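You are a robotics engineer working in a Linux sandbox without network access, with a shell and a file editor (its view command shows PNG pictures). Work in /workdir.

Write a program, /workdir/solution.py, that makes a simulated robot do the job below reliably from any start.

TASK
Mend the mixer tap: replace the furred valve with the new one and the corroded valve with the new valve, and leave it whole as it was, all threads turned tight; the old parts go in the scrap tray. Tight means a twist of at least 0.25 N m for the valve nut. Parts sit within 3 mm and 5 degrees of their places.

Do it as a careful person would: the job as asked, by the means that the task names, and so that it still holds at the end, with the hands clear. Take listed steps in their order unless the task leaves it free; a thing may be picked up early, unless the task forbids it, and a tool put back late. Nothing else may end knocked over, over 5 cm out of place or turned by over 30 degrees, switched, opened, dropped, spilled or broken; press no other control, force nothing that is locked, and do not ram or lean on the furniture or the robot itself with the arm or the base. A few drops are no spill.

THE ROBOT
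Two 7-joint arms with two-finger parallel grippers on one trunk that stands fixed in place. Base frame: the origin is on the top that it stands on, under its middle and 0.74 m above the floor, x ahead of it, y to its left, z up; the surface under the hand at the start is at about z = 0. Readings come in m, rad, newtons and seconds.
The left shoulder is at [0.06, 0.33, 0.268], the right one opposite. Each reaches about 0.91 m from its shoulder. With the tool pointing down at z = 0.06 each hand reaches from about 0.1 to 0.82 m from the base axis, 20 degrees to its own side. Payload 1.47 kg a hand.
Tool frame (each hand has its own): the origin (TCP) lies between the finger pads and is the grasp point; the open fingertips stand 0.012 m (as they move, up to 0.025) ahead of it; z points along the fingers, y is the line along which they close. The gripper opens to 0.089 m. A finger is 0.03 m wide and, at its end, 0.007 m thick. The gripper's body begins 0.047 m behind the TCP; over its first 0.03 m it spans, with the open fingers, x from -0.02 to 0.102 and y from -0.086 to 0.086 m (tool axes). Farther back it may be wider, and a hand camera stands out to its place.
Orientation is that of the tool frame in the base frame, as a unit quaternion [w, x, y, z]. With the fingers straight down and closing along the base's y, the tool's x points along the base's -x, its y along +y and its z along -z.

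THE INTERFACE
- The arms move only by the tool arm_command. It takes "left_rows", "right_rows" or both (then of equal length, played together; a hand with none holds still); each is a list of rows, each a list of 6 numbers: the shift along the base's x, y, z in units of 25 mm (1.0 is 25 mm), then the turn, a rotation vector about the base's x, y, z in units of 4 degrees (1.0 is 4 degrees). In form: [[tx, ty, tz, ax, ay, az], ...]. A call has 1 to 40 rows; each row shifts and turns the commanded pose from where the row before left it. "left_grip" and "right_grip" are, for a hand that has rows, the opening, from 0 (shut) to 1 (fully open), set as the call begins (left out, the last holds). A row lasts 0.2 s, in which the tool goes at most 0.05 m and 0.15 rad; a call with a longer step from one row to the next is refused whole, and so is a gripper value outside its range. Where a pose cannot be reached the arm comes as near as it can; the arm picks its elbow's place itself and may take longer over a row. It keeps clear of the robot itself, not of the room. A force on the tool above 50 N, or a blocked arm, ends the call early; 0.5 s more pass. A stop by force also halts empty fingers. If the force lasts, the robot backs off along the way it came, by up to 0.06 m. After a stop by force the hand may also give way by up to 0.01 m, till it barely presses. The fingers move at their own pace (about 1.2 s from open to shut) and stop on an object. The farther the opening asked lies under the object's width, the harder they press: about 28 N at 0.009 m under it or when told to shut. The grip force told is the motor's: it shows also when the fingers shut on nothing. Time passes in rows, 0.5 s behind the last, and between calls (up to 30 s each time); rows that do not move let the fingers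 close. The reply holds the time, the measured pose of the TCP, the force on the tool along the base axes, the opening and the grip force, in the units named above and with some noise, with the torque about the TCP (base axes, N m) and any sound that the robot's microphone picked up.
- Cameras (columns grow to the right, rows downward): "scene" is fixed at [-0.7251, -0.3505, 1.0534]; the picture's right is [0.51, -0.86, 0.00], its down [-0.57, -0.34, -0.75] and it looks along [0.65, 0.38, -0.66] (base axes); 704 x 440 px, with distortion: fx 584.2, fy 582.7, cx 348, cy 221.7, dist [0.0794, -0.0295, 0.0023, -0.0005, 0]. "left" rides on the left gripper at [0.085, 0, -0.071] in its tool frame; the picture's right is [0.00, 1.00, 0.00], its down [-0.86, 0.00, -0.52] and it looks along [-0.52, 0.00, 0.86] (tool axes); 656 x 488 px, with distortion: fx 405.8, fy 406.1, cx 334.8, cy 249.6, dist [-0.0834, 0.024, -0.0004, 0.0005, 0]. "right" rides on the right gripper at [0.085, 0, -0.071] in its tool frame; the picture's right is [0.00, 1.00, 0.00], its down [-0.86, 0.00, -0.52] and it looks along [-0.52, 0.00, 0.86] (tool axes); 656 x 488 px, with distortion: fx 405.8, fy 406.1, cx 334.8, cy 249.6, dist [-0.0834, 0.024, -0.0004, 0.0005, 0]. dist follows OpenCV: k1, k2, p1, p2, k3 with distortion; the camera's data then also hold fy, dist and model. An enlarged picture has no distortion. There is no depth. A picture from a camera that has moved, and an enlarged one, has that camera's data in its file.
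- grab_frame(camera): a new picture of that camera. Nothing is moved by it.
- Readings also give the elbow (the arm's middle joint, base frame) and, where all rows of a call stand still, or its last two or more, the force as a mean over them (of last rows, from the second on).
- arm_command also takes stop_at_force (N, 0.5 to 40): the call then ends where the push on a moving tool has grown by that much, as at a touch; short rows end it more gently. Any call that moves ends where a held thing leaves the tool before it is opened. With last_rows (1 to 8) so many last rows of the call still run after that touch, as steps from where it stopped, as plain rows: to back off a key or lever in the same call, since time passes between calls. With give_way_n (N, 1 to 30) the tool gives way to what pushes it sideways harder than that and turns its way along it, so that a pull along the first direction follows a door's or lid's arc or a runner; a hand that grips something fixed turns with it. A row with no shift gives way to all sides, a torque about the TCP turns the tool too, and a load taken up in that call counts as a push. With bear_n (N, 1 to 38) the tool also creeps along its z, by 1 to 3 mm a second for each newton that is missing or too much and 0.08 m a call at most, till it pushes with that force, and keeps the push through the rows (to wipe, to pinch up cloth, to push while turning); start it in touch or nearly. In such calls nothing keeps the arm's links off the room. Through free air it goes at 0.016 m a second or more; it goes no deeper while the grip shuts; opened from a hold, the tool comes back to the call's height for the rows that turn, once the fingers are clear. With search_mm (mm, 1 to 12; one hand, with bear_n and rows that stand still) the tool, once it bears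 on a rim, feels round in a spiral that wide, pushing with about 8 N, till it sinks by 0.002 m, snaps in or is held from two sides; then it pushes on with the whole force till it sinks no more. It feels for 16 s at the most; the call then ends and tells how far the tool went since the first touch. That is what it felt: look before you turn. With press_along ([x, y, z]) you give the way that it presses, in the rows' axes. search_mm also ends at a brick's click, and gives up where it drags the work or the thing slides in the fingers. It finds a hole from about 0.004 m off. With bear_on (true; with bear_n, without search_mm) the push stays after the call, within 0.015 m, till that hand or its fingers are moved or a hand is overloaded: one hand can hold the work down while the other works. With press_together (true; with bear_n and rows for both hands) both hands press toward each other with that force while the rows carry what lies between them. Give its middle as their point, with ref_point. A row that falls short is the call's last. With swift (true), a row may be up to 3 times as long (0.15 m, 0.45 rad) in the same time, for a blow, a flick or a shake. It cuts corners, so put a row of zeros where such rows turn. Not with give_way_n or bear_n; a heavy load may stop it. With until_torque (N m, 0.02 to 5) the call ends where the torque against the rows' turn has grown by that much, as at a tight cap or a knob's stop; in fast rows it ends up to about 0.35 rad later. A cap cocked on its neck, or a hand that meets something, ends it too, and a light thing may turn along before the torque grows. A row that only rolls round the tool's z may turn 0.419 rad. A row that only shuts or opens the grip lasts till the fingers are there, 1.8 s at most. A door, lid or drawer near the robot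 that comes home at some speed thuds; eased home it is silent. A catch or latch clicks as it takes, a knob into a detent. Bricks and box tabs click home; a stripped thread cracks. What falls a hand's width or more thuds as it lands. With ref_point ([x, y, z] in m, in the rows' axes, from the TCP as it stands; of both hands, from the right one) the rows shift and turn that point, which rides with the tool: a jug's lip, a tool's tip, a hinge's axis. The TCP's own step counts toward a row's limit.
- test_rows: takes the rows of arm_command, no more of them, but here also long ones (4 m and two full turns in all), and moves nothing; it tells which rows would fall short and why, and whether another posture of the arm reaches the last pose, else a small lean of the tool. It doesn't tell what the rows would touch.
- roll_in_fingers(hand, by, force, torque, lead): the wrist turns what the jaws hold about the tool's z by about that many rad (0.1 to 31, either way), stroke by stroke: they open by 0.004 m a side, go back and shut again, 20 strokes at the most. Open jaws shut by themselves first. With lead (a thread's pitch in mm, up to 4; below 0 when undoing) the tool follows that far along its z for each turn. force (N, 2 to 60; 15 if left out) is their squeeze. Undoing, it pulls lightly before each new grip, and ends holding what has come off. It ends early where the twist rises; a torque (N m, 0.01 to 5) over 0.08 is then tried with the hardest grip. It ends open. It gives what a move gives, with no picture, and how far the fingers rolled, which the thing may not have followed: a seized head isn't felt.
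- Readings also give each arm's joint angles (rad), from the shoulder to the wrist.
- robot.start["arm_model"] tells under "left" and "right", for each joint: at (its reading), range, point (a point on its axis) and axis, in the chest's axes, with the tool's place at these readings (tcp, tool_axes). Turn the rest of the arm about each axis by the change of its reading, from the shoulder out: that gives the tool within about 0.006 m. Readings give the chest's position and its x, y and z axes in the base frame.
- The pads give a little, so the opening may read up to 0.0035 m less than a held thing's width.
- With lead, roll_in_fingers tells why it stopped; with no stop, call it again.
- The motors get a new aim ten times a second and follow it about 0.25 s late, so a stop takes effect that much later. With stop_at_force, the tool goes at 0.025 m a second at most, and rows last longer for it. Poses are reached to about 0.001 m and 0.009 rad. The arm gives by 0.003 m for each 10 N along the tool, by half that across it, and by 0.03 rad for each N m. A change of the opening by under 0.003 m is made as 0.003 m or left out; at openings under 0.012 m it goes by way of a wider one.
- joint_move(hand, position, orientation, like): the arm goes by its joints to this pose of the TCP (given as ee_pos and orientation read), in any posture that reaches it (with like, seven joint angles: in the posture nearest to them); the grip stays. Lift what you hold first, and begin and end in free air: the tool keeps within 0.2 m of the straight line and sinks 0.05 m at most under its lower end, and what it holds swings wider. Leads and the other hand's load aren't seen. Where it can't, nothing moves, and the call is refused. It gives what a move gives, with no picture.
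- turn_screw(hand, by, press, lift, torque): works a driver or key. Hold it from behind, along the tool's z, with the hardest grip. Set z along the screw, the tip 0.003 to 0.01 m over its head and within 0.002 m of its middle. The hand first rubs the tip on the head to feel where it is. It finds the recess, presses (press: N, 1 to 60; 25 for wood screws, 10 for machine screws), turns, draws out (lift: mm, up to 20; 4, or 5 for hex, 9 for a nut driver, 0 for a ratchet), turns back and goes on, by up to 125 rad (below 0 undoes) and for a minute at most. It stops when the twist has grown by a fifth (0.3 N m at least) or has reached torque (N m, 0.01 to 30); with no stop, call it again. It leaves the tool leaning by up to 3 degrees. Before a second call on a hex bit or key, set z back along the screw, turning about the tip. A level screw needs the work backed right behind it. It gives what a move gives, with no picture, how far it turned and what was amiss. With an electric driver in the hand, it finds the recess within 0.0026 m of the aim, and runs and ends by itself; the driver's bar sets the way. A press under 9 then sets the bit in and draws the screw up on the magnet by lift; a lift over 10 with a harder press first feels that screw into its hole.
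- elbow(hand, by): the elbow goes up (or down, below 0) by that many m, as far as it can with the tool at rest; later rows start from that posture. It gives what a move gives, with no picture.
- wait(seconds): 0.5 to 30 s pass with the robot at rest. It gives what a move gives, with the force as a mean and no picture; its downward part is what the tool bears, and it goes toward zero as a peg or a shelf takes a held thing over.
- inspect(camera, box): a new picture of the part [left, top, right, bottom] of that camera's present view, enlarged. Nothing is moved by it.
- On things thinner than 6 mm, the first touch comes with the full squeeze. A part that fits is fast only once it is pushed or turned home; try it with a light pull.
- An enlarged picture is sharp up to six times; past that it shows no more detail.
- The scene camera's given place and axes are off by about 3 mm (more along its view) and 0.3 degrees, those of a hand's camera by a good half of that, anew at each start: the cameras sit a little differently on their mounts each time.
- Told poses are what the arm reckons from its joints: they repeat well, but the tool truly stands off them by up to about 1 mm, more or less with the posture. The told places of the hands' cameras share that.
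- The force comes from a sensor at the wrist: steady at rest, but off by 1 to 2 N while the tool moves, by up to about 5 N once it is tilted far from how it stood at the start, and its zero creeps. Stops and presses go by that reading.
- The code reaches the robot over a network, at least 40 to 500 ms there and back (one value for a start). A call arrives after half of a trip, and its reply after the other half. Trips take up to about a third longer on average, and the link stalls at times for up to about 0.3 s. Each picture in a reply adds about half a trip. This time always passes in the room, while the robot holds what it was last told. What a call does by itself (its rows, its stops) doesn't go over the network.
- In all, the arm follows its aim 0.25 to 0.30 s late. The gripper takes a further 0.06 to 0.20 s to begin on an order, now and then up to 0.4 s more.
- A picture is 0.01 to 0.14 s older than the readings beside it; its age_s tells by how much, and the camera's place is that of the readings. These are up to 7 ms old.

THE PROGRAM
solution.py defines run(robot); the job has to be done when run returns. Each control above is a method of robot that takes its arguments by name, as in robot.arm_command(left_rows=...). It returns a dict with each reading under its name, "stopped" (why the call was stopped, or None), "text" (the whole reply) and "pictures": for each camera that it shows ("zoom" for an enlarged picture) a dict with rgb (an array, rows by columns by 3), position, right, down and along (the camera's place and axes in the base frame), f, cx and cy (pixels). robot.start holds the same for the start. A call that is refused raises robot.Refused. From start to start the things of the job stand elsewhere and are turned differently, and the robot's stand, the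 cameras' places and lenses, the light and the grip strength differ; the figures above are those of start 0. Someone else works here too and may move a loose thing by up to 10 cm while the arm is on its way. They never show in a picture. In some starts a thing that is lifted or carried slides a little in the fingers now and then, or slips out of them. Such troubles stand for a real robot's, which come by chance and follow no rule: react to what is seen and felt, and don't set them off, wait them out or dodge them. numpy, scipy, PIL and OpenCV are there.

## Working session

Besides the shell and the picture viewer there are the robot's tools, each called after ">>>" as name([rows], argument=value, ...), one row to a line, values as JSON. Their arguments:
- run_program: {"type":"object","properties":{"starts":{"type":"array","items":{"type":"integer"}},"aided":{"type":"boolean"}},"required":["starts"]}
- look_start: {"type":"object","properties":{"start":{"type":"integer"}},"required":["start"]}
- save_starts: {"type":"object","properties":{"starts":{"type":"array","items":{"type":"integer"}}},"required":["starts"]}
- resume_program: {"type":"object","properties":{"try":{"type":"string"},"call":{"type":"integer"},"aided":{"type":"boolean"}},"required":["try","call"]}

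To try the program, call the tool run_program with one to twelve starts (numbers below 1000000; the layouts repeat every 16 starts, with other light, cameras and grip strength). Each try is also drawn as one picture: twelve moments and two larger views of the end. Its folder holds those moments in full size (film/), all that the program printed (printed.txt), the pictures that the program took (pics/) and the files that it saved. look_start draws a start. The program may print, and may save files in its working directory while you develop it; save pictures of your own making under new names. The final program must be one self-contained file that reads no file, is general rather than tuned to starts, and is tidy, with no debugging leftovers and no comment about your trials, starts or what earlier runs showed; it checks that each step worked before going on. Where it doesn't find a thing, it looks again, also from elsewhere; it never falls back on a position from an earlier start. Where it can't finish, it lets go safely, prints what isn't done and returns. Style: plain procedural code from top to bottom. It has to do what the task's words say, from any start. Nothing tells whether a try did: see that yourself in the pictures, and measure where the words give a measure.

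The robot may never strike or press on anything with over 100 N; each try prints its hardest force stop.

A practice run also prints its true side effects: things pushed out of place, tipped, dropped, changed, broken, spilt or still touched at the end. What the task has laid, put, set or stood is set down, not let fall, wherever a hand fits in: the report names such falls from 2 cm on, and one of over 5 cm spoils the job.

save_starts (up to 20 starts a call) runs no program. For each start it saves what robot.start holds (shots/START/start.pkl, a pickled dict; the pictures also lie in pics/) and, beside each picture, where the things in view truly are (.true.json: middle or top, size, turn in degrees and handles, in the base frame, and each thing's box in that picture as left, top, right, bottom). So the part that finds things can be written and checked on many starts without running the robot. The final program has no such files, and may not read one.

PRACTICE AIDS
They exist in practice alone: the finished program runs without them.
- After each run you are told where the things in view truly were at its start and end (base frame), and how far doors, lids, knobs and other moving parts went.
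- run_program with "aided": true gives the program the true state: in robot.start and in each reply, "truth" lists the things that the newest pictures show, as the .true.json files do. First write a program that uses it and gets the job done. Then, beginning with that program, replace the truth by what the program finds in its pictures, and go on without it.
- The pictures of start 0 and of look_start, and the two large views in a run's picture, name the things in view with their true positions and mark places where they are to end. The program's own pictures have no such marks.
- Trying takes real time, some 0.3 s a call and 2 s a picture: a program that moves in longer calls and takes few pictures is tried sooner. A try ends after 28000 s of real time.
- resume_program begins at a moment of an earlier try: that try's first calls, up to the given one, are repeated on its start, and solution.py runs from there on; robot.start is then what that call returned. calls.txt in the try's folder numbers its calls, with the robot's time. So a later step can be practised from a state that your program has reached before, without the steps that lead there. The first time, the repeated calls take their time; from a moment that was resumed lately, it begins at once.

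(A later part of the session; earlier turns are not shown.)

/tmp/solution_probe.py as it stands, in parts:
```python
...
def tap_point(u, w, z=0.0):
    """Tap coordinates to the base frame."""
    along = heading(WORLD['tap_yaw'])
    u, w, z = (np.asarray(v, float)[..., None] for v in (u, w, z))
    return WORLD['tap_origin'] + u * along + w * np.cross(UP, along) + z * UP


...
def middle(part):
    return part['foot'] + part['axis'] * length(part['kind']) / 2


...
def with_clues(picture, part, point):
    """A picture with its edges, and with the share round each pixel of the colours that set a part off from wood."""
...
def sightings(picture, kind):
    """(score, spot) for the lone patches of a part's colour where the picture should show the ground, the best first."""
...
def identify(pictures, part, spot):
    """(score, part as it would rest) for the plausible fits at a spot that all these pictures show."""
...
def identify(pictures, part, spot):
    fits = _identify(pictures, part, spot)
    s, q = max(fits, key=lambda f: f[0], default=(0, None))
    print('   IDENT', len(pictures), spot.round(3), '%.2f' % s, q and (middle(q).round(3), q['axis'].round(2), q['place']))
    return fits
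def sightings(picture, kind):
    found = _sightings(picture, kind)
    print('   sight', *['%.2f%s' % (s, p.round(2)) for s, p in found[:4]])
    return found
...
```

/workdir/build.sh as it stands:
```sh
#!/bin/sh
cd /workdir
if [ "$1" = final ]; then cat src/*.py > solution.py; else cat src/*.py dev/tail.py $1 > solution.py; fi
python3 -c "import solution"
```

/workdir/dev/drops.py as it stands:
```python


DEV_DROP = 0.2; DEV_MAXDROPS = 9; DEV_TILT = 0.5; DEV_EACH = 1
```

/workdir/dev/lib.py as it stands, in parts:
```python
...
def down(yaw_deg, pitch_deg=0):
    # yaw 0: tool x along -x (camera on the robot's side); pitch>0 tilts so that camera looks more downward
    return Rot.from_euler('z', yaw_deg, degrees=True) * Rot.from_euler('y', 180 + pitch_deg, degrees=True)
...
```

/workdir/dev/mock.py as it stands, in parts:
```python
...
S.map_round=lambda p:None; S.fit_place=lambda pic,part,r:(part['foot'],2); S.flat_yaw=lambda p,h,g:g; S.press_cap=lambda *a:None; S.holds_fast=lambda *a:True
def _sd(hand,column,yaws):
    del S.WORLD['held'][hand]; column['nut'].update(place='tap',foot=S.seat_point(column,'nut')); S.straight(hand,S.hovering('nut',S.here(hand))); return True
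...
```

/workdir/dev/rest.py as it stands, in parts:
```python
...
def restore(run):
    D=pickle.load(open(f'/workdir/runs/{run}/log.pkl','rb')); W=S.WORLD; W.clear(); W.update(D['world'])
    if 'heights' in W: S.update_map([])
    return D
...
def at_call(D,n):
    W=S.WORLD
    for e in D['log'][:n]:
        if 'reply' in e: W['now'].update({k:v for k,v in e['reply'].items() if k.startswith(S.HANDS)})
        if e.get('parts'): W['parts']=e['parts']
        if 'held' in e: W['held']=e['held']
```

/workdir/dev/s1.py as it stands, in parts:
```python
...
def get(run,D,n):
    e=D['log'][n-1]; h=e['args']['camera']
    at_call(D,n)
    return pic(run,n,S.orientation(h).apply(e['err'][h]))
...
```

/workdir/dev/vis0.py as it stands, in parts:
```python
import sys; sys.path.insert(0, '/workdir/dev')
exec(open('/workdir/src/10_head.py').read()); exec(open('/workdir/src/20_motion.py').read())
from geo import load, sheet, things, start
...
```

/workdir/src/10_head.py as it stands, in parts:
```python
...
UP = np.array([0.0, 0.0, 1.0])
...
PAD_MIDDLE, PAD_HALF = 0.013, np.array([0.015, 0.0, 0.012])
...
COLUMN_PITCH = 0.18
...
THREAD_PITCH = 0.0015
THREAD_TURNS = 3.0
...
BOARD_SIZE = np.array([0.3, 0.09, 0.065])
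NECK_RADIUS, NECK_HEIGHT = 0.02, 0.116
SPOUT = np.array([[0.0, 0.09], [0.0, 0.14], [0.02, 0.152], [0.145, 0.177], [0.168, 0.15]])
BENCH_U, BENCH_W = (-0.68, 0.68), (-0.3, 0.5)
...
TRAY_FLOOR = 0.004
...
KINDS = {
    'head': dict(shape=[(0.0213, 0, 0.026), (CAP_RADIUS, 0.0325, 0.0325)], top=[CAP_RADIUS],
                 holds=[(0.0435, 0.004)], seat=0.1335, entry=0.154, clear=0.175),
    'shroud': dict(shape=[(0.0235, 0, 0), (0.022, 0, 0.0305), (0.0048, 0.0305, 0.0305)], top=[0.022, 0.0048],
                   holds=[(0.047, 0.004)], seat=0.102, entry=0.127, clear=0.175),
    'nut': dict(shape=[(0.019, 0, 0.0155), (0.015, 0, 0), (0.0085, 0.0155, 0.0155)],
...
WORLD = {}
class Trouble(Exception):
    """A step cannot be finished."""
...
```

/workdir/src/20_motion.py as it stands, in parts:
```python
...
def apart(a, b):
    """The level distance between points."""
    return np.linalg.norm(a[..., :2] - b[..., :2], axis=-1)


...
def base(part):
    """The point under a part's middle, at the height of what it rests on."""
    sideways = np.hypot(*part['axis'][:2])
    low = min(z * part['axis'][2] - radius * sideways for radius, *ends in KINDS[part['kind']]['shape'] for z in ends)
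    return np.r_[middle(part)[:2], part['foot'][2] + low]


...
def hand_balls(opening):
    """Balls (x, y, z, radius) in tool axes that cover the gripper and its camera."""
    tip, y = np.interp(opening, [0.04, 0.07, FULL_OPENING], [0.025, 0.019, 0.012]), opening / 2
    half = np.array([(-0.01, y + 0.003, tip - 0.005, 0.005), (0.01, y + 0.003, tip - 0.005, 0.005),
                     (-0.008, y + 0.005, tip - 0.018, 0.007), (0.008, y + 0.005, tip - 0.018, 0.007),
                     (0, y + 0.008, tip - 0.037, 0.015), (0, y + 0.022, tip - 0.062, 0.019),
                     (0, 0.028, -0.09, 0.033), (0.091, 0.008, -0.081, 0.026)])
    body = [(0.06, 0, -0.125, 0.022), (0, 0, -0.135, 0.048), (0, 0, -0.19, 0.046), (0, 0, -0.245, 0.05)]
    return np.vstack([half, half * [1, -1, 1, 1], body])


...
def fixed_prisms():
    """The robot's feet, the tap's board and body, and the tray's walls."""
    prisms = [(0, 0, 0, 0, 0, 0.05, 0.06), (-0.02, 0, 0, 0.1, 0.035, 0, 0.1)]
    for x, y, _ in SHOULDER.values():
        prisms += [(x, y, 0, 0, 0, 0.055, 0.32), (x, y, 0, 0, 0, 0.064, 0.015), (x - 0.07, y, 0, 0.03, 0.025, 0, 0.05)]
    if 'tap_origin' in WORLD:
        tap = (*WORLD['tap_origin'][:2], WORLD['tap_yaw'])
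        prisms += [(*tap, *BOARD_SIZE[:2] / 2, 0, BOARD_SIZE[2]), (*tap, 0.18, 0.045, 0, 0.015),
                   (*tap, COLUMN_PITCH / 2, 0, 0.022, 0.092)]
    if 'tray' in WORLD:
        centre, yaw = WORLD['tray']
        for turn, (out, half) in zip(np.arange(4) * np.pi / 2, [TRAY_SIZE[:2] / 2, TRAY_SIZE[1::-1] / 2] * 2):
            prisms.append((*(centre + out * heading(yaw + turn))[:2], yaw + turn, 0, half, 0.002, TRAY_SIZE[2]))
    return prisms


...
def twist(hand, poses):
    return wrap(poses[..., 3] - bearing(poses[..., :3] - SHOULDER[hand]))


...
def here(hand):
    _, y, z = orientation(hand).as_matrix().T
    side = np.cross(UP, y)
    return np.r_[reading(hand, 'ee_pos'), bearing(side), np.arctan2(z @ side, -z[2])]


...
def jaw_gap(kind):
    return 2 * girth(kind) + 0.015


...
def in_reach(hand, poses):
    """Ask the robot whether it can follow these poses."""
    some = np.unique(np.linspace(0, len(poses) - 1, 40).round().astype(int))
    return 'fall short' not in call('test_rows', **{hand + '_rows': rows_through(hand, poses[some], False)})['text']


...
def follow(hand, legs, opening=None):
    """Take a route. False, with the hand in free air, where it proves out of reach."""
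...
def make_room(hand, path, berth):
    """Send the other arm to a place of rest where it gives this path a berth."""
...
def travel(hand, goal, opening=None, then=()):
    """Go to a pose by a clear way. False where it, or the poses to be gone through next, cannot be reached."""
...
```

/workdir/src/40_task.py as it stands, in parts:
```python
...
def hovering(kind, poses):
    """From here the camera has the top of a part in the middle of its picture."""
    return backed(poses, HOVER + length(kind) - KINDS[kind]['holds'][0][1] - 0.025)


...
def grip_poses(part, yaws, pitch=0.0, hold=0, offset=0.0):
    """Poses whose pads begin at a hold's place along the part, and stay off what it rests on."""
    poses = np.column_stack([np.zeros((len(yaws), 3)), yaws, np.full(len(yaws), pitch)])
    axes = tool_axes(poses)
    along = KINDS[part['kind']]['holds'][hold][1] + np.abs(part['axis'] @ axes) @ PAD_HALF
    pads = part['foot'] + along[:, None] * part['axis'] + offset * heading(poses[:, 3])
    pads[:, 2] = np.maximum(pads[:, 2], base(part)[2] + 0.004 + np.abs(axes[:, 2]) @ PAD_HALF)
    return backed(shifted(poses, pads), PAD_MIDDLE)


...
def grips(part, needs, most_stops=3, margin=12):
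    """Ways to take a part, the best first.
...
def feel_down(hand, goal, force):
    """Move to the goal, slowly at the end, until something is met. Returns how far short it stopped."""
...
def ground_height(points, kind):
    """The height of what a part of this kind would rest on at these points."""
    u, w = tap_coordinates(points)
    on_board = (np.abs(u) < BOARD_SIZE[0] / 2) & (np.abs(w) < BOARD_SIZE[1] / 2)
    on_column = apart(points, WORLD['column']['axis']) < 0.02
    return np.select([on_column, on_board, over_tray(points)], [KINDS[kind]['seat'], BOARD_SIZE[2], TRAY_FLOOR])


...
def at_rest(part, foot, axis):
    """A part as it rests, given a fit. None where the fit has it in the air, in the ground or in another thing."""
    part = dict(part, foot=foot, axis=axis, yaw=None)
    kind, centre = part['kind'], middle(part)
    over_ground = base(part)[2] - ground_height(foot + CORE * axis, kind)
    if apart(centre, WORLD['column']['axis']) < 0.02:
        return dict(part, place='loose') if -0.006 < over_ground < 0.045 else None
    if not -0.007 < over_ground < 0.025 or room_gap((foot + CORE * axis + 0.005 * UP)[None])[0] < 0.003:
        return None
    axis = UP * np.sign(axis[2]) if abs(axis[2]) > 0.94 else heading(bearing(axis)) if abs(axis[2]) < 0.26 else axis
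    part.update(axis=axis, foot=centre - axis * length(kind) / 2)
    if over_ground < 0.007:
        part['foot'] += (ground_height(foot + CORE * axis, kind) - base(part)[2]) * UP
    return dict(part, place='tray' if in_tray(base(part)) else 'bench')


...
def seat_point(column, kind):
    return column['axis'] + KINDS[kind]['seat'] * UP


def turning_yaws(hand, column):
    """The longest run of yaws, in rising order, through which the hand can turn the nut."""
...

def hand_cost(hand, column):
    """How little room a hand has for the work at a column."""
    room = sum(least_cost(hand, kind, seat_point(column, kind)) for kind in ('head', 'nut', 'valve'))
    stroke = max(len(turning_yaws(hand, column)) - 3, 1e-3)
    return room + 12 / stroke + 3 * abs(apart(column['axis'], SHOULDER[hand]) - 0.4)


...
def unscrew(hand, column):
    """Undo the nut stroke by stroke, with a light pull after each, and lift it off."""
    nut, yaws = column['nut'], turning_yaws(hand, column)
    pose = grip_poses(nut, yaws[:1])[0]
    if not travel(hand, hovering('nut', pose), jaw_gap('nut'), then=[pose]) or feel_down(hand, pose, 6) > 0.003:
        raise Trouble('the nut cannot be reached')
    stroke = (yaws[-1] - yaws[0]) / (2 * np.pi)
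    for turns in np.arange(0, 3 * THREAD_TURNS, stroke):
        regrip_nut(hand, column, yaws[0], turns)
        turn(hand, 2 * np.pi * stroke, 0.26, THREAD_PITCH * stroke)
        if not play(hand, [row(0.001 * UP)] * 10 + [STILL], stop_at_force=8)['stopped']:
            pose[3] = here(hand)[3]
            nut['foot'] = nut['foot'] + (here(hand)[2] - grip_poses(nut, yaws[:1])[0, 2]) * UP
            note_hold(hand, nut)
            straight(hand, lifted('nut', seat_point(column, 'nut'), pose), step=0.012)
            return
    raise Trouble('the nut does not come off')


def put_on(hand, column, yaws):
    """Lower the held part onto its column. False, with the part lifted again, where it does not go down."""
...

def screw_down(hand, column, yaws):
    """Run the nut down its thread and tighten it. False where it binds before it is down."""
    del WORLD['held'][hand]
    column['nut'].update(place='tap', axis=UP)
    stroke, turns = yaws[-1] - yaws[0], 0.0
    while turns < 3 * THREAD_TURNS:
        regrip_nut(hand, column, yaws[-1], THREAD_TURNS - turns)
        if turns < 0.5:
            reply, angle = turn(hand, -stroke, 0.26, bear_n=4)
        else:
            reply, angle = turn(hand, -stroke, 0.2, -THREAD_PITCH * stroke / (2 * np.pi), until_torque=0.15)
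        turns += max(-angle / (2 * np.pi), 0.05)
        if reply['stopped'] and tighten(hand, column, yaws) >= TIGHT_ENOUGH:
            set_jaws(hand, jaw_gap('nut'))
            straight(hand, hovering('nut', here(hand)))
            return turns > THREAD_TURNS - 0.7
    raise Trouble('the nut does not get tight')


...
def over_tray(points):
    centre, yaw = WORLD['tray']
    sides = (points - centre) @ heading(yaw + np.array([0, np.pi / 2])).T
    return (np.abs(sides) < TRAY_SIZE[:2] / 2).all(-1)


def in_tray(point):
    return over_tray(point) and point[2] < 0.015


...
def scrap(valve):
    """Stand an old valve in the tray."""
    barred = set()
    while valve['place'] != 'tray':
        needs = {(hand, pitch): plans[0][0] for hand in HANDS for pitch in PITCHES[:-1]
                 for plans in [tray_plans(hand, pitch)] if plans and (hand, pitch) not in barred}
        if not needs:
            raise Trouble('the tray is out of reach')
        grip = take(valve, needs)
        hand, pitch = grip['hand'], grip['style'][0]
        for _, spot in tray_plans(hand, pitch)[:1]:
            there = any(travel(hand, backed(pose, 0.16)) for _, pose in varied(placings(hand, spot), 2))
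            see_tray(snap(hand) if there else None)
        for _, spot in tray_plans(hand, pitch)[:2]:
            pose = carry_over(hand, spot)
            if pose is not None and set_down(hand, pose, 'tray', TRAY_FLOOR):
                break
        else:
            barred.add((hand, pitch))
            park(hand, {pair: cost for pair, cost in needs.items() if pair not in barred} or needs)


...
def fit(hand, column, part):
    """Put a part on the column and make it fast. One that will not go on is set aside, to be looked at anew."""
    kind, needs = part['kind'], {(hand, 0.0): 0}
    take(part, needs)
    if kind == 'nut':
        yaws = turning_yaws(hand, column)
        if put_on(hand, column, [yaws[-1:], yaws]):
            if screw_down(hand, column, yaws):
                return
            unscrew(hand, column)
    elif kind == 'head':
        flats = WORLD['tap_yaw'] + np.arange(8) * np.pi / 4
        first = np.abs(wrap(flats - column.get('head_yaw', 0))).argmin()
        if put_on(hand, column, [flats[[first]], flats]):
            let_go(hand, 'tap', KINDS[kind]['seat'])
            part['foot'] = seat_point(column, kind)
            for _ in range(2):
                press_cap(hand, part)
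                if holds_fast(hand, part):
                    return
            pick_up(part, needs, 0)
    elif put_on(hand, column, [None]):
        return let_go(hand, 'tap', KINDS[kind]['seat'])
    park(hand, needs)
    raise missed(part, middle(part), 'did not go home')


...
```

View /tmp/m.png

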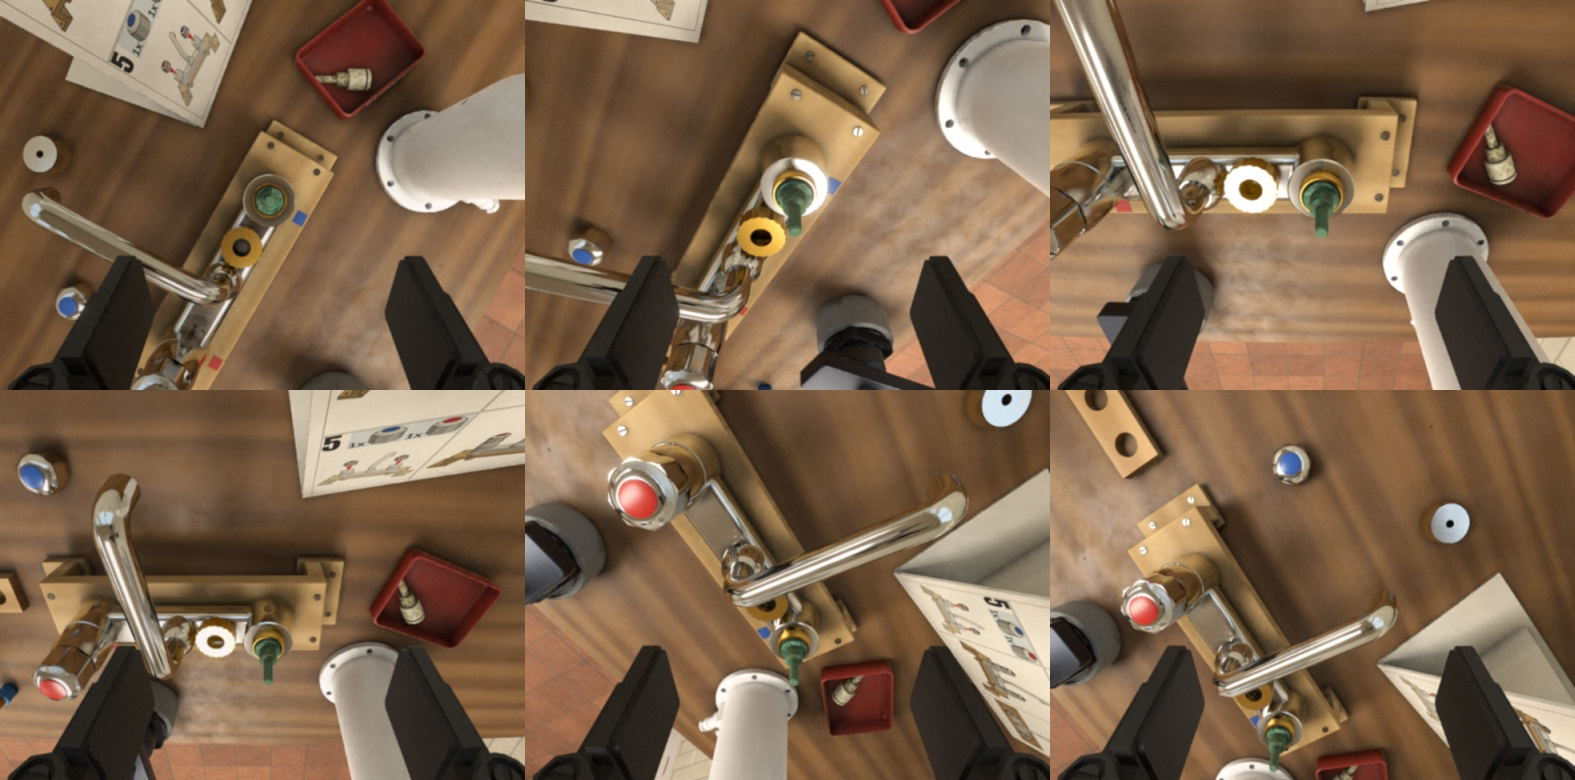

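```bash
cd /workdir && cp -r src old/src_029 && python3 - <<'E'
import re
def sub(f,a,b):
    s=open(f).read(); assert s.count(a)==1,(f,a,s.count(a)); open(f,'w').write(s.replace(a,b))
H,M,V,T=['src/'+n for n in ('10_head.py','20_motion.py','30_vision.py','40_task.py')]
sub(H,"NECK_RADIUS, NECK_HEIGHT = 0.02, 0.116\n","BODY_RADIUS, BODY_HEIGHT = 0.02, 0.086\nNECK_RADIUS, NECK_HEIGHT = 0.02, 0.116\n")
sub(M,"(*tap, COLUMN_PITCH / 2, 0, 0.022, 0.092)]","(*tap, COLUMN_PITCH / 2, 0, BODY_RADIUS + 0.002, BODY_HEIGHT)]")
sub(M,"body = [(0.06, 0, -0.125, 0.022), (0, 0, -0.135, 0.048), (0, 0, -0.19, 0.046), (0, 0, -0.245, 0.05)]",
      "body = [(-0.015, 0, -0.1, 0.04), (0.06, 0, -0.125, 0.022), (0, 0, -0.135, 0.048), (0, 0, -0.19, 0.046),\n            (0, 0, -0.245, 0.05)]")
sub(T,"base(part)[2] + 0.004 + np.abs(axes[:, 2]) @ PAD_HALF)","base(part)[2] + 0.002 + np.abs(axes[:, 2]) @ PAD_HALF)")
sub(T,"""    on_column = apart(points, WORLD['column']['axis']) < 0.02
    return np.select([on_column, on_board, over_tray(points)], [KINDS[kind]['seat'], BOARD_SIZE[2], TRAY_FLOOR])
""","""    on_body = (np.abs(u) < COLUMN_PITCH / 2) & (np.abs(w) < BODY_RADIUS)
    on_column = apart(points, WORLD['column']['axis']) < 0.02
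    return np.select([on_column, on_body, on_board, over_tray(points)],
                     [KINDS[kind]['seat'], BODY_HEIGHT, BOARD_SIZE[2], TRAY_FLOOR])
""")
sub(T,"    return dict(part, place='tray' if in_tray(base(part)) else 'bench')","    return dict(part, place='bench')")
sub(T,'''    """Stand an old valve in the tray."""
''','''    """Stand an old valve in the tray. One that has fallen in is left there only if the fingers cannot get at it."""
''')
sub(T,"""            raise Trouble('the tray is out of reach')
""","""            raise Trouble('the tray is out of reach')
        if in_tray(base(valve)) and (len(valve['misses']) > 2 or not grips(valve, needs)):
            return valve.update(place='tray')
""")
sub(T,'''def hand_cost(hand, column):''','''def stroke_yaws(hand, column):
    """With the hand at the nut: send the other arm away, and keep the turning yaws that the robot can follow."""
    yaws = turning_yaws(hand, column)
    poses = grip_poses(column['nut'], yaws)
    make_room(hand, poses, 0.2)
    now = np.abs(twist(hand, poses) - twist(hand, here(hand))).argmin()
    first = next((i for i in range(now) if in_reach(hand, poses[i:now + 1][::-1])), now)
    last = next((i for i in range(len(yaws) - 1, now, -1) if in_reach(hand, poses[now:i + 1])), now)
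    if last - first < 2:
        raise Trouble('there is no room to turn the nut')
    return yaws[first:last + 1]


def hand_cost(hand, column):''')
sub(T,"""    nut, yaws = column['nut'], turning_yaws(hand, column)
    pose = grip_poses(nut, yaws[:1])[0]
    if not travel(hand, hovering('nut', pose), jaw_gap('nut'), then=[pose]) or feel_down(hand, pose, 6) > 0.003:
        raise Trouble('the nut cannot be reached')
    stroke =""","""    nut, yaws = column['nut'], turning_yaws(hand, column)
    poses = grip_poses(nut, yaws[[len(yaws) // 2, -1, 0]])
    pose = next((pose for pose in poses if travel(hand, hovering('nut', pose), jaw_gap('nut'), then=[pose])), None)
    if pose is None or feel_down(hand, pose, 6) > 0.003:
        raise Trouble('the nut cannot be reached')
    yaws = stroke_yaws(hand, column)
    stroke =""")
sub(T,'''def screw_down(hand, column, yaws):
    """Run the nut down its thread and tighten it. False where it binds before it is down."""
    del WORLD['held'][hand]
    column['nut'].update(place='tap', axis=UP)
''','''def screw_down(hand, column):
    """Run the nut down its thread and tighten it. False where it binds before it is down."""
    del WORLD['held'][hand]
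    column['nut'].update(place='tap', axis=UP, foot=seat_point(column, 'nut') + THREAD_PITCH * THREAD_TURNS * UP)
    yaws = stroke_yaws(hand, column)
''')
sub(T,"""        if put_on(hand, column, [yaws[-1:], yaws]):
            if screw_down(hand, column, yaws):""","""        if put_on(hand, column, [yaws[[len(yaws) // 2]], yaws]):
            if screw_down(hand, column):""")
sub('dev/mock.py',"def _sd(hand,column,yaws):","def _sd(hand,column):")
E
./build.sh && (python3 dev/mock.py 0 1 2 3 4 7 > /tmp/mock_a.txt 2>&1 & python3 dev/mock.py 8 9 10 12 13 14 > /tmp/mock_b.txt 2>&1; wait; cat /tmp/mock_a.txt /tmp/mock_b.txt | cut -c1-900)
```

```text
== 0 | hot head r c0 s0 ->[0.31 0.24] | hot shroud r c1 s0 ->[0.26 0.18] stroke 153 ->[0.39 0.26] | hot valve l c1 s0 | new valve r c8 s1 (15,0,0) ->[0.26 0.3 ] | new valve r c0 s0 | hot nut r c1 s0 | hot shroud r c3 s0 | hot head r c0 s0 | cold head r c0 s0 ->[0.3 0.2] | cold shroud r c1 s0 ->[0.37 0.25] stroke 286 ->[ 0.27 -0.  ] | cold valve l c1 s0 | new valve l c7 s1 ->[ 0.26 -0.08] | new valve r c3 s0 | cold nut r c4 s0 | cold shroud r c0 s0 | cold head r c0 s0
  calls 370 rows 2145 57 s

== 1 | hot head l c0 s0 ->[ 0.35 -0.05] | hot shroud l c1 s0 ->[0.29 0.07] stroke 286 ->[ 0.46 -0.1 ] | hot valve r c0 s0 | new valve l c16 s1 (55,0,-0.008) ->[0.41 0.07] | new valve l c0 s0 | hot nut l c0 s0 | hot shroud l c0 s0 | hot head l c0 s0 | cold head l c1 s0 ->[ 0.35 -0.09] | cold shroud l c1 s0 ->[ 0.49 -0.17] stroke 184 ->[0.33 0.04] | cold valve r c1 s0 (15,0,0) | new valve r c7 s1 ->[ 0.45 -0.01] | new valve l c0 s0 | cold nut l c0 s0 | cold shroud l c0 s0 | cold head l c0 s0
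  calls 359 rows 2214 48 s

== 2 | hot head r c0 s0 ->[0.36 0.05] | hot shroud r c1 s0 ->[ 0.37 -0.24] stroke 286 ->[ 0.55 -0.24] | hot valve r c2 s0 (28,0,0) | new valve r c6 s0 | hot nut r c0 s0 | hot shroud r c0 s0 | hot head r c0 s0 | cold head r c0 s0 ->[ 0.59 -0.24] | cold shroud r c0 s0 ->[ 0.71 -0.24] stroke 286 ->[ 0.46 -0.24] | cold valve r c2 s0 (40,0,0) | new valve r c2 s0 | cold nut r c0 s0 | cold shroud r c0 s0 | cold head r c0 s0
  calls 266 rows 1748 30 s

== 3 | hot head r c0 s0 ->[0.4  0.09] | hot shroud r c0 s0 ->[0.36 0.21] stroke 286 ->[ 0.4  -0.15] | hot valve r c0 s0 | new valve r c8 s0 | hot nut r c0 s0 | hot shroud r c0 s0 | hot head r c0 s0 | cold head l c0 s0 ->[ 0.41 -0.19] | cold shroud l c0 s0 ->[0.4  0.05] stroke 286 ->[0.52 0.01] | cold valve r c0 s0 | new valve l c0 s0 | cold nut l c0 s0 | cold shroud l c0 s0 | cold head l c0 s0
  calls 309 rows 1863 33 s

== 4 | hot head r c0 s0 ->[0.48 0.17] | hot shroud r c0 s0 ->[0.34 0.27] stroke 286 ->[ 0.38 -0.08] | hot valve l c0 s0 | new valve r c0 s0 | hot nut r c1 s0 | hot shroud r c0 s0 | hot head r c0 s0 | cold head l c0 s0 ->[ 0.38 -0.12] | cold shroud l c0 s0 ->[0.47 0.15] stroke 286 ->[ 0.38 -0.22] | cold valve l c0 s0 | new valve l c0 s0 | cold nut l c0 s0 | cold shroud l c0 s0 | cold head l c0 s0
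  calls 319 rows 1966 38 s

== 7 | hot head l c0 s0 ->[0.35 0.04] | hot shroud l c1 s0 ->[0.31 0.16] stroke 286 ->[0.47 0.  ] | hot valve l c1 s0 (15,0,0) | new valve l c2 s0 | hot nut l c0 s0 | hot shroud l c0 s0 | hot head l c0 s0 | cold head l c0 s0 ->[0.35 0.04] | cold shroud l c0 s0 ->[ 0.47 -0.1 ] stroke 184 ->[0.48 0.03] | cold valve r c2 s0 (28,0,0) | new valve r c8 s1 (-15,0,0) ->[0.31 0.16] | new valve l c0 s0 | cold nut l c0 s0 | cold shroud l c0 s0 | cold head l c0 s0
  calls 340 rows 2087 42 s

== 8 | hot head l c0 s0 ->[0.48 0.02] | hot shroud l c1 s0 ->[0.51 0.14] stroke 286 ->[0.35 0.26] | hot valve r c0 s0 | new valve l c0 s0 | hot nut l c0 s0 | hot shroud l c0 s0 | hot head l c0 s0 | cold head l c0 s0 ->[0.44 0.04] | cold shroud l c0 s0 ->[ 0.55 -0.01] stroke 286 ->[ 0.15 -0.09] | cold valve r c1 s0 | new valve l c0 s0 | cold nut l c0 s0 | cold shroud l c0 s0 | cold head l c0 s0
  calls 303 rows 1936 37 s

== 9 | hot head r c0 s0 ->[0.4 0.2] | hot shroud r c0 s0 ->[0.51 0.14] stroke 286 ->[0.35 0.26] | hot valve l c0 s0 | new valve r c0 s0 | hot nut r c1 s0 | hot shroud r c0 s0 | hot head r c0 s0 | cold head l c0 s0 ->[ 0.3  -0.23] | cold shroud l c0 s0 ->[ 0.38 -0.09] stroke 286 ->[0.41 0.19] | cold valve l c0 s0 | new valve r c8 s1 (-15,0,0) ->[0.52 0.14] | new valve l c0 s0 | cold nut l c0 s0 | cold shroud l c0 s0 | cold head l c0 s0
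  calls 362 rows 2020 47 s

== 10 | hot head l c0 s0 ->[0.4  0.41] | hot shroud l c1 s0 ->[0.34 0.52] stroke 286 ->[0.51 0.35] | hot valve l c0 s0 | new valve l c17 s1 (-15,0,0.008) ->[0.48 0.52] | new valve l c0 s0 | hot nut l c0 s0 | hot shroud l c0 s0 | hot head l c0 s0 | cold head l c0 s0 ->[0.4  0.35] | cold shroud l c1 s0 ->[0.51 0.21] stroke 286 ->[ 0.31 -0.1 ] | cold valve l c0 s0 | new valve l c0 s0 | cold nut l c0 s0 | cold shroud l c0 s0 | cold head l c0 s0
  calls 308 rows 1963 36 s

== 12 | hot head r c0 s0 ->[0.4  0.14] | hot shroud r c0 s0 ->[0.36 0.26] stroke 286 ->[0.52 0.09] | hot valve l c0 s0 | new valve r c0 s0 | hot nut r c0 s0 | hot shroud r c0 s0 | hot head r c0 s0 | cold head l c0 s0 ->[ 0.37 -0.22] | cold shroud l c0 s0 ->[0.4  0.08] stroke 286 ->[0.53 0.04] | cold valve l c1 s0 | new valve l c3 s0 | cold nut l c0 s0 | cold shroud l c2 s0 | cold head l c1 s0
  calls 324 rows 1922 36 s

== 13 | hot head r c0 s0 ->[0.44 0.08] | hot shroud r c0 s0 ->[0.43 0.21] stroke 286 ->[ 0.4  -0.19] | hot valve l c0 s0 | new valve r c0 s0 | hot nut r c0 s0 | hot shroud r c0 s0 | hot head r c0 s0 | cold head l c0 s0 ->[ 0.4  -0.22] | cold shroud l c0 s0 ->[0.4  0.06] stroke 286 ->[0.52 0.03] | cold valve l c1 s0 | new valve l c1 s0 | cold nut l c0 s0 | cold shroud l c0 s0 | cold head l c0 s0
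  calls 319 rows 1940 38 s

== 14 | hot head r c0 s0 ->[0.4  0.24] | hot shroud r c0 s0 ->[ 0.37 -0.03] stroke 286 ->[0.15 0.09] | hot valve r c0 s0 | new valve r c8 s1 (15,0,0) ->[0.35 0.3 ] | new valve r c1 s0 | hot nut r c0 s0 | hot shroud r c2 s0 | hot head r c0 s0 | cold head r c0 s0 ->[0.4  0.24] | cold shroud r c1 s0 ->[ 0.37 -0.04] stroke 286 ->[ 0.37 -0.34] | cold valve r c0 s0 | new valve l c7 s1 ->[0.5  0.16] | new valve r c1 s0 | cold nut r c0 s0 | cold shroud r c1 s0 | cold head r c0 s0
  calls 320 rows 2020 40 s
```

```bash
cd /workdir && cat dev/s4.py; cat dev/s1.py
```

```text
from s1 import *
def ident(ps,part,spot):
    f=S.identify(ps,dict(part,place='lost'),spot)
    return max(f,key=lambda x:x[0],default=(0,None))
if __name__=='__main__':
  rng=np.random.default_rng(0); OUT=[]
  for i,(run,D,k,ns) in enumerate(episodes()):
    part=k['part']; t=part.get('true'); kind=part['kind']
    if not t or run=='026_start22' and ns[0]>420 or i%2!=int(sys.argv[1]) or t['centre'][2]>0.2 or len(ns)<4: continue
    ps=[get(run,D,n) for n in ns[-3:]]; tru=np.array(t['centre']); core=part['foot']+S.CORE*part['axis']
    spot=core+rng.normal(0,0.003,3) if tru[2]<0.1 else S.WORLD['column']['axis']+[0,0,0.13]
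    s,q=ident(ps,part,spot)
    line='%s %s t%d z%.2f: %.2f'%(run[1:].replace('_start','_'),part['name'],t['tilt'],tru[2],s)
    if q: line+=' %s err %.1f tilt %.0f'%(q['place'],1000*np.linalg.norm(S.middle(q)-tru),np.degrees(np.arccos(q['axis'][2])))
    for other in (dict(kind='head',name='hot head',colour=part.get('colour','red')),dict(kind='shroud',name='s'),dict(kind='nut',name='n'),dict(kind='valve',name='old')):
        if other['kind']!=kind and other['kind']=='head' and kind!='shroud': line+=' | %s %.2f'%(other['kind'][0],ident(ps,other,spot)[0])
    print(line,flush=True)
from rest import *
import os,time
def episodes():
    for d in sorted(glob.glob('/workdir/runs/02[6-9]*')+glob.glob('/workdir/runs/0[3-9]*')):
        run=os.path.basename(d); D=restore(run)
        for k in D['seeks']:
            ns=[n for n in range(k['first'],k['last']+1) if D['log'][n-1]['name']=='grab_frame' and D['log'][n-1]['args']['camera']!='scene']
            if not ns: continue
            at_call(D,ns[0]); W=S.WORLD; W['tray']=D['log'][ns[0]-1]['tray']
            cols=W['columns']; done=sum(p['place']=='tap' for p in W['parts'] if p['name'].startswith('cold'))
            W['column']=cols[0] if done==4 and not k['part']['name'].startswith('cold') else cols[1]
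            yield run,D,k,ns
def get(run,D,n):
    e=D['log'][n-1]; h=e['args']['camera']
    at_call(D,n)
    return pic(run,n,S.orientation(h).apply(e['err'][h]))
def target(p):
    return p['position']+p['along']*p['position'][2]/-p['along'][2]
if __name__=='__main__':
  R=[]
  for run,D,k,ns in episodes():
    part=k['part']; t=part.get('true'); kind=part['kind']
    if run=='026_start22' and ns[0]>420 or int(run[:3])%2!=int(sys.argv[1]): continue
    wide=ns[:-2] if t else ns
    out=[]
    for n in wide[:4]:
        p=get(run,D,n); t0=time.time(); f=S.sightings(S.with_clues(p,part,target(p)),kind)
        tru=np.array(t['centre']) if t else np.full(3,9.)
        rank=[i for i,x in enumerate(f) if S.apart(x[3],tru)<0.035]
        fa=[x for i,x in enumerate(f) if i not in rank]
        px=S.project(p,tru); R+=[(run,n,kind,i in rank,*x) for i,x in enumerate(f)]
        out.append('n%d %s F %s (%d)'%(n,'r%d %.2f/%.2f'%(rank[0],f[rank[0]][0],f[rank[0]][2]) if rank else '-' if not t else 'MISS%s'%px.round(),'%.2f/%.2f%s'%(fa[0][0],fa[0][2],S.project(p,fa[0][3]).round()) if fa else '',len(f)))
    print(run,part['name'],t and 't%d z%.2f'%(t['tilt'],t['centre'][2]),' | '.join(out),'%.1fs'%(time.time()-t0),flush=True)
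  pickle.dump(R,open('/tmp/s1_%s.pkl'%sys.argv[1],'wb'))
```

```bash
cd /workdir && cat > dev/s8.py <<'E'
from s1 import *
run='028_start55'; D=restore(run); W=S.WORLD
at_call(D,582); W['tray']=D['log'][581]['tray']; W['column']=W['columns'][1]
parts=[dict(kind='nut',name='cold nut'),dict(kind='shroud',name='s'),dict(kind='head',name='h',colour='red'),dict(kind='head',name='h',colour='blue'),dict(kind='valve',name='old')]
ps=[get(run,D,n) for n in (582,585,588,591,594)]
for part in parts:
    print(part['kind'])
    for p in ps:
        f=S.sightings(S.with_clues(p,part,S.tap_point(0,0,0.05)),part['kind'])
        print('   ',*['%.2f%s'%(s,q.round(3)) for s,q in f[:4]])
    for u in (0.045,-0.045):
        spot=S.tap_point(u,0,0.098)
        f=S.identify(ps[1:4] if u>0 else [ps[0],ps[3],ps[4]],dict(part,place='lost'),spot); s,q=max(f,key=lambda x:x[0],default=(0,None))
        print('  ident',u,'%.2f'%s,q and (S.middle(q),q['axis'],q['place']))
E
cd dev && python3 s8.py
```

```text
nut
   sight 0.59[ 0.21 -0.14  0.1 ]
    0.59[ 0.206 -0.138  0.1  ]
   sight 0.81[ 0.2  -0.14  0.1 ]
    0.81[ 0.205 -0.137  0.096]
   sight 0.32[ 0.2  -0.14  0.1 ]
    0.32[ 0.204 -0.138  0.098]
   sight 0.17[ 0.21 -0.14  0.1 ]
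    0.17[ 0.205 -0.138  0.098]
   sight 0.27[ 0.2  -0.14  0.1 ]
    0.27[ 0.203 -0.143  0.101]
   IDENT 3 [ 0.204 -0.145  0.098] 1.10 (array([ 0.205, -0.139,  0.094]), array([0., 0., 1.]), 'bench')
  ident 0.045 1.10 (array([ 0.205, -0.139,  0.094]), array([0., 0., 1.]), 'bench')
   IDENT 3 [ 0.204 -0.055  0.098] 0.00 None
  ident -0.045 0.00 None
shroud
   sight 0.42[ 0.2  -0.05  0.11] 0.39[ 0.34 -0.23  0.03] 0.36[ 0.18 -0.13  0.09] 0.33[ 0.21 -0.19  0.11]
    0.42[ 0.199 -0.055  0.11 ] 0.39[ 0.34  -0.231  0.031] 0.36[ 0.176 -0.125  0.091] 0.33[ 0.206 -0.187  0.114]
   sight 0.56[ 0.22 -0.09  0.1 ] 0.48[0.27 0.05 0.02] 0.29[ 0.15 -0.19  0.02] 0.28[ 0.33 -0.24  0.03]
    0.56[ 0.215 -0.09   0.098] 0.48[0.266 0.055 0.025] 0.29[ 0.153 -0.19   0.023] 0.28[ 0.326 -0.239  0.027]
   sight 0.25[ 0.21 -0.19  0.12] 0.20[ 0.08 -0.27  0.02] 0.19[ 0.21 -0.14  0.11] 0.19[ 0.22 -0.1   0.1 ]
    0.25[ 0.214 -0.186  0.12 ] 0.20[ 0.079 -0.271  0.022] 0.19[ 0.21  -0.137  0.109] 0.19[ 0.223 -0.098  0.103]
   sight 0.42[ 0.21 -0.03  0.11] 0.21[ 0.02 -0.28  0.02] 0.21[ 0.07 -0.28  0.02] 0.16[ 0.22 -0.18  0.12]
    0.42[ 0.21  -0.029  0.111] 0.21[ 0.016 -0.279  0.023] 0.21[ 0.074 -0.284  0.025] 0.16[ 0.217 -0.184  0.124]
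   sight 0.34[ 0.34 -0.25  0.03] 0.31[ 0.22 -0.05  0.11] 0.22[ 0.22 -0.09  0.11] 0.18[ 0.05 -0.27  0.02]
    0.34[ 0.336 -0.248  0.025] 0.31[ 0.221 -0.05   0.111] 0.22[ 0.223 -0.09   0.107] 0.18[ 0.049 -0.269  0.02 ]
   IDENT 3 [ 0.204 -0.145  0.098] 0.38 (array([ 0.209, -0.135,  0.123]), array([-0.99,  0.16,  0.  ]), 'bench')
  ident 0.045 0.38 (array([ 0.209, -0.135,  0.123]), array([-0.987,  0.159,  0.   ]), 'bench')
   IDENT 3 [ 0.204 -0.055  0.098] 0.35 (array([ 0.209, -0.046,  0.109]), array([-1. ,  0.1,  0. ]), 'bench')
  ident -0.045 0.35 (array([ 0.209, -0.046,  0.109]), array([-0.995,  0.099,  0.   ]), 'bench')
head
   sight 0.46[ 0.21 -0.07  0.11] 0.33[ 0.18 -0.17  0.09] 0.32[ 0.21 -0.19  0.15] 0.20[ 0.18 -0.13  0.08]
    0.46[ 0.208 -0.066  0.106] 0.33[ 0.178 -0.175  0.089] 0.32[ 0.205 -0.189  0.145] 0.20[ 0.177 -0.126  0.082]
   sight 0.47[ 0.21 -0.19  0.14] 0.39[ 0.22 -0.06  0.11] 0.29[0.28 0.05 0.01] 0.21[ 0.02 -0.05  0.03]
    0.47[ 0.215 -0.189  0.144] 0.39[ 0.215 -0.064  0.109] 0.29[0.282 0.052 0.015] 0.21[ 0.022 -0.049  0.028]
   sight 0.24[ 0.2  -0.14  0.1 ] 0.23[ 0.21 -0.17  0.11] 0.21[ 0.21 -0.1   0.1 ] 0.20[ 0.21 -0.14  0.1 ]
    0.24[ 0.201 -0.138  0.102] 0.23[ 0.21  -0.165  0.106] 0.21[ 0.211 -0.097  0.096] 0.20[ 0.209 -0.141  0.098]
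   sight 0.31[ 0.21 -0.03  0.11] 0.25[ 0.22 -0.15  0.1 ] 0.19[ 0.07 -0.28  0.03] 0.16[ 0.03 -0.28  0.02]
    0.31[ 0.213 -0.027  0.108] 0.25[ 0.223 -0.147  0.103] 0.19[ 0.071 -0.285  0.027] 0.16[ 0.026 -0.275  0.018]
   sight 0.33[ 0.21 -0.06  0.1 ] 0.26[ 0.35 -0.21  0.02] 0.25[ 0.21 -0.09  0.11] 0.20[ 0.34 -0.25  0.02]
    0.33[ 0.207 -0.057  0.105] 0.26[ 0.347 -0.209  0.025] 0.25[ 0.206 -0.088  0.107] 0.20[ 0.338 -0.251  0.017]
   IDENT 3 [ 0.204 -0.145  0.098] 0.43 (array([ 0.218, -0.145,  0.112]), array([ 0.52, -0.23,  0.82]), 'bench')
  ident 0.045 0.43 (array([ 0.218, -0.145,  0.112]), array([ 0.524, -0.231,  0.82 ]), 'bench')
   IDENT 3 [ 0.204 -0.055  0.098] 0.41 (array([ 0.214, -0.045,  0.107]), array([ 1.  , -0.09,  0.  ]), 'bench')
  ident -0.045 0.41 (array([ 0.214, -0.045,  0.107]), array([ 0.996, -0.093,  0.   ]), 'bench')
head
   sight 0.48[ 0.21 -0.07  0.11] 0.32[ 0.21 -0.19  0.15] 0.27[ 0.18 -0.17  0.09] 0.20[ 0.07 -0.28  0.02]
    0.48[ 0.208 -0.067  0.107] 0.32[ 0.205 -0.19   0.146] 0.27[ 0.18  -0.174  0.088] 0.20[ 0.071 -0.283  0.021]
   sight 0.57[ 0.22 -0.2   0.15] 0.39[ 0.22 -0.07  0.11] 0.28[0.28 0.05 0.02] 0.21[ 0.02 -0.05  0.03]
    0.57[ 0.222 -0.196  0.154] 0.39[ 0.216 -0.065  0.11 ] 0.28[0.282 0.051 0.017] 0.21[ 0.021 -0.046  0.026]
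   sight 0.23[ 0.21 -0.1   0.1 ] 0.23[ 0.21 -0.17  0.11] 0.22[ 0.2  -0.14  0.11] 0.17[ 0.05 -0.28  0.02]
    0.23[ 0.209 -0.097  0.1  ] 0.23[ 0.21  -0.165  0.107] 0.22[ 0.203 -0.138  0.106] 0.17[ 0.047 -0.279  0.021]
   sight 0.30[ 0.21 -0.03  0.11] 0.24[ 0.22 -0.15  0.1 ] 0.19[ 0.07 -0.29  0.03] 0.16[ 0.03 -0.27  0.02]
    0.30[ 0.214 -0.028  0.109] 0.24[ 0.219 -0.151  0.1  ] 0.19[ 0.069 -0.285  0.026] 0.16[ 0.031 -0.274  0.022]
   sight 0.34[ 0.21 -0.06  0.1 ] 0.27[ 0.35 -0.2   0.02] 0.25[ 0.2  -0.09  0.11] 0.20[ 0.34 -0.25  0.02]
    0.34[ 0.207 -0.057  0.104] 0.27[ 0.355 -0.204  0.017] 0.25[ 0.205 -0.092  0.105] 0.20[ 0.339 -0.248  0.024]
   IDENT 3 [ 0.204 -0.145  0.098] 0.43 (array([ 0.218, -0.145,  0.112]), array([ 0.53, -0.23,  0.82]), 'bench')
  ident 0.045 0.43 (array([ 0.218, -0.145,  0.112]), array([ 0.527, -0.233,  0.817]), 'bench')
   IDENT 3 [ 0.204 -0.055  0.098] 0.41 (array([ 0.214, -0.046,  0.107]), array([ 1.  , -0.09,  0.  ]), 'bench')
  ident -0.045 0.41 (array([ 0.214, -0.046,  0.107]), array([ 0.996, -0.089,  0.   ]), 'bench')
valve
   sight 0.38[ 0.2  -0.07  0.15] 0.22[ 0.21 -0.14  0.1 ] 0.21[ 0.17 -0.17  0.08] 0.19[ 0.11 -0.3   0.02]
    0.38[ 0.204 -0.073  0.145] 0.22[ 0.206 -0.138  0.095] 0.21[ 0.174 -0.169  0.08 ] 0.19[ 0.113 -0.297  0.017]
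   sight 0.34[ 0.32 -0.25  0.06] 0.26[ 0.22 -0.07  0.09] 0.23[0.28 0.03 0.02] 0.21[0.23 0.05 0.09]
    0.34[ 0.325 -0.252  0.058] 0.26[ 0.223 -0.074  0.086] 0.23[0.28  0.032 0.017] 0.21[0.234 0.046 0.088]
   sight 0.24[ 0.04 -0.28  0.01] 0.23[ 0.21 -0.1   0.1 ] 0.23[ 0.21 -0.13  0.11] 0.21[ 0.22 -0.16  0.1 ]
    0.24[ 0.044 -0.279  0.007] 0.23[ 0.206 -0.101  0.104] 0.23[ 0.208 -0.133  0.105] 0.21[ 0.219 -0.158  0.102]
   sight 0.32[ 0.2  -0.19  0.11] 0.29[ 0.22 -0.04  0.09] 0.24[ 0.05 -0.28  0.01] 0.17[ 0.22 -0.13  0.11]
    0.32[ 0.205 -0.189  0.109] 0.29[ 0.223 -0.043  0.088] 0.24[ 0.049 -0.278  0.014] 0.17[ 0.218 -0.134  0.114]
   sight 0.39[ 0.21 -0.05  0.1 ] 0.33[ 0.2 -0.1  0.1] 0.21[ 0.21 -0.14  0.11] 0.20[ 0.02 -0.29  0.02]
    0.39[ 0.209 -0.051  0.103] 0.33[ 0.205 -0.1    0.1  ] 0.21[ 0.214 -0.139  0.105] 0.20[ 0.025 -0.291  0.015]
   IDENT 3 [ 0.204 -0.145  0.098] 0.37 (array([ 0.218, -0.146,  0.119]), array([ 0.63, -0.07,  0.77]), 'bench')
  ident 0.045 0.37 (array([ 0.218, -0.146,  0.119]), array([ 0.634, -0.074,  0.77 ]), 'bench')
   IDENT 3 [ 0.204 -0.055  0.098] 0.28 (array([ 0.212, -0.061,  0.121]), array([-0.04, -0.37,  0.93]), 'bench')
  ident -0.045 0.28 (array([ 0.212, -0.061,  0.121]), array([-0.037, -0.374,  0.927]), 'bench')
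```

```bash
cd /workdir && python3 - <<'E'
def sub(f,a,b):
    s=open(f).read(); assert s.count(a)==1,(f,a,s.count(a)); open(f,'w').write(s.replace(a,b))
T='src/40_task.py'
sub(T,"(np.abs(w) < BODY_RADIUS)\n","(np.abs(w) < BODY_RADIUS) & (kind == 'nut')\n")
sub(T,'"""The height of what a part of this kind would rest on at these points."""','"""The height of what a part of this kind would rest on at these points. Only a nut has room on the tap\'s body."""')
E
./build.sh dev/drops.py
```

```text
(no output)
```

>>> run_program(starts=[49,55,65,26], aided=true)

```text
start 49: the program ran to its end; ended at 1505 s after 797 calls; force stops 0; side effects: none; picture: runs/030_start49/film.png
truly, at the start (base frame, m): new valve middle [0.21, 0.177, 0.033], turned -136.0 degrees; tap shroud middle [0.205, -0.11, 0.117], turned -90.0 degrees; tap shroud middle [0.205, -0.29, 0.117], turned -90.0 degrees; hot tap head middle [0.205, -0.11, 0.15], turned -90.0 degrees; cold tap head middle [0.205, -0.29, 0.15], turned -90.0 degrees; mixer tap leaflet middle [0.456, -0.503, 0.133], turned -89.0 degrees; scrap tray middle [0.272, -0.543, 0.014], turned -95.0 degrees
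truly, at the end (base frame, m): new valve middle [0.21, 0.177, 0.033], turned -136.0 degrees; tap shroud middle [0.205, -0.11, 0.117], turned -66.0 degrees; tap shroud middle [0.479, -0.151, 0.015], turned -36.0 degrees; hot tap head middle [0.205, -0.11, 0.15], turned -180.0 degrees; valve nut middle [0.337, 0.024, 0.008], turned 14.0 degrees; cold tap head middle [0.358, -0.09, 0.016], turned -169.0 degrees; furred valve middle [0.272, -0.543, 0.037], turned 43.0 degrees; corroded valve middle [0.239, -0.177, 0.012], turned -142.0 degrees; tap scrap top [0.272, -0.543, 0.004], turned -95.0 degrees; mixer tap leaflet middle [0.456, -0.503, 0.133], turned -89.0 degrees

start 55: the program ran to its end; ended at 2812 s after 1564 calls; force stops 0; side effects: tap worn hot was dropped, not set down; picture: runs/030_start55/film.png
truly, at the start (base frame, m): new valve middle [0.024, 0.218, 0.033], turned -25.0 degrees; tap shroud middle [0.205, -0.01, 0.117], turned -90.0 degrees; new valve middle [0.098, -0.077, 0.033], turned 91.0 degrees; tap shroud middle [0.205, -0.19, 0.117], turned -90.0 degrees; hot tap head middle [0.205, -0.01, 0.15], turned -90.0 degrees; cold tap head middle [0.205, -0.19, 0.15], turned -90.0 degrees; mixer tap leaflet middle [0.452, -0.417, 0.133], turned -80.0 degrees; scrap tray middle [0.198, -0.394, 0.014], turned -111.0 degrees
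truly, at the end (base frame, m): new valve middle [0.206, -0.19, 0.121], turned 151.0 degrees; tap shroud middle [0.205, -0.009, 0.117], turned -105.0 degrees; tap shroud middle [0.458, 0.012, 0.015], turned -84.0 degrees; hot tap head middle [0.205, -0.01, 0.15], turned -91.0 degrees; valve nut middle [0.421, -0.009, 0.021], turned -153.0 degrees; cold tap head middle [0.302, 0.0, 0.016], turned -59.0 degrees; furred valve middle [0.212, -0.374, 0.037], turned -10.0 degrees; corroded valve middle [0.2, -0.432, 0.037], turned -162.0 degrees; tap scrap top [0.207, -0.402, 0.004], turned -102.0 degrees; mixer tap leaflet middle [0.452, -0.417, 0.133], turned -80.0 degrees

start 65: the program ran to its end; ended at 1963 s after 1058 calls; force stops 0; side effects: none; picture: runs/030_start65/film.png
truly, at the start (base frame, m): new valve middle [0.21, 0.177, 0.033], turned -136.0 degrees; tap shroud middle [0.205, -0.11, 0.117], turned -90.0 degrees; new valve middle [0.27, -0.134, 0.033], turned -26.0 degrees; tap shroud middle [0.205, -0.29, 0.117], turned -90.0 degrees; hot tap head middle [0.205, -0.11, 0.15], turned -90.0 degrees; cold tap head middle [0.205, -0.29, 0.15], turned -90.0 degrees; tap scrap top [0.272, -0.543, 0.004], turned -95.0 degrees; mixer tap leaflet middle [0.455, -0.503, 0.133], turned -89.0 degrees; valve block middle [0.205, 0.08, 0.008], turned -90.0 degrees; scrap tray middle [0.272, -0.543, 0.014], turned -95.0 degrees
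truly, at the end (base frame, m): tap shroud middle [0.204, -0.111, 0.117], turned -107.0 degrees; tap shroud middle [0.206, -0.29, 0.117], turned 42.0 degrees; hot tap head middle [0.205, -0.11, 0.15], turned -91.0 degrees; cold tap head middle [0.205, -0.29, 0.15], turned -90.0 degrees; furred valve middle [0.287, -0.551, 0.037], turned 37.0 degrees; corroded valve middle [0.291, -0.514, 0.037], turned 145.0 degrees; tap scrap top [0.287, -0.55, 0.004], turned -91.0 degrees; mixer tap leaflet middle [0.455, -0.503, 0.133], turned -89.0 degrees; scrap tray middle [0.287, -0.55, 0.014], turned -91.0 degrees

start 26: the program ran to its end; ended at 1181 s after 677 calls; force stops 0; side effects: pressed on wall garden east with the arm or base; picture: runs/030_start26/film.png
truly, at the start (base frame, m): tap shroud middle [0.255, 0.34, 0.117], turned -90.0 degrees; new valve middle [0.319, 0.332, 0.033], turned -114.0 degrees; tap shroud middle [0.255, 0.16, 0.117], turned -90.0 degrees; hot tap head middle [0.255, 0.34, 0.15], turned -90.0 degrees; cold tap head middle [0.255, 0.16, 0.15], turned -90.0 degrees; tap scrap top [0.154, -0.053, 0.004], turned -126.0 degrees; mixer tap leaflet middle [0.524, -0.109, 0.133], turned -78.0 degrees; valve block middle [0.255, 0.53, 0.008], turned -90.0 degrees
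truly, at the end (base frame, m):
```

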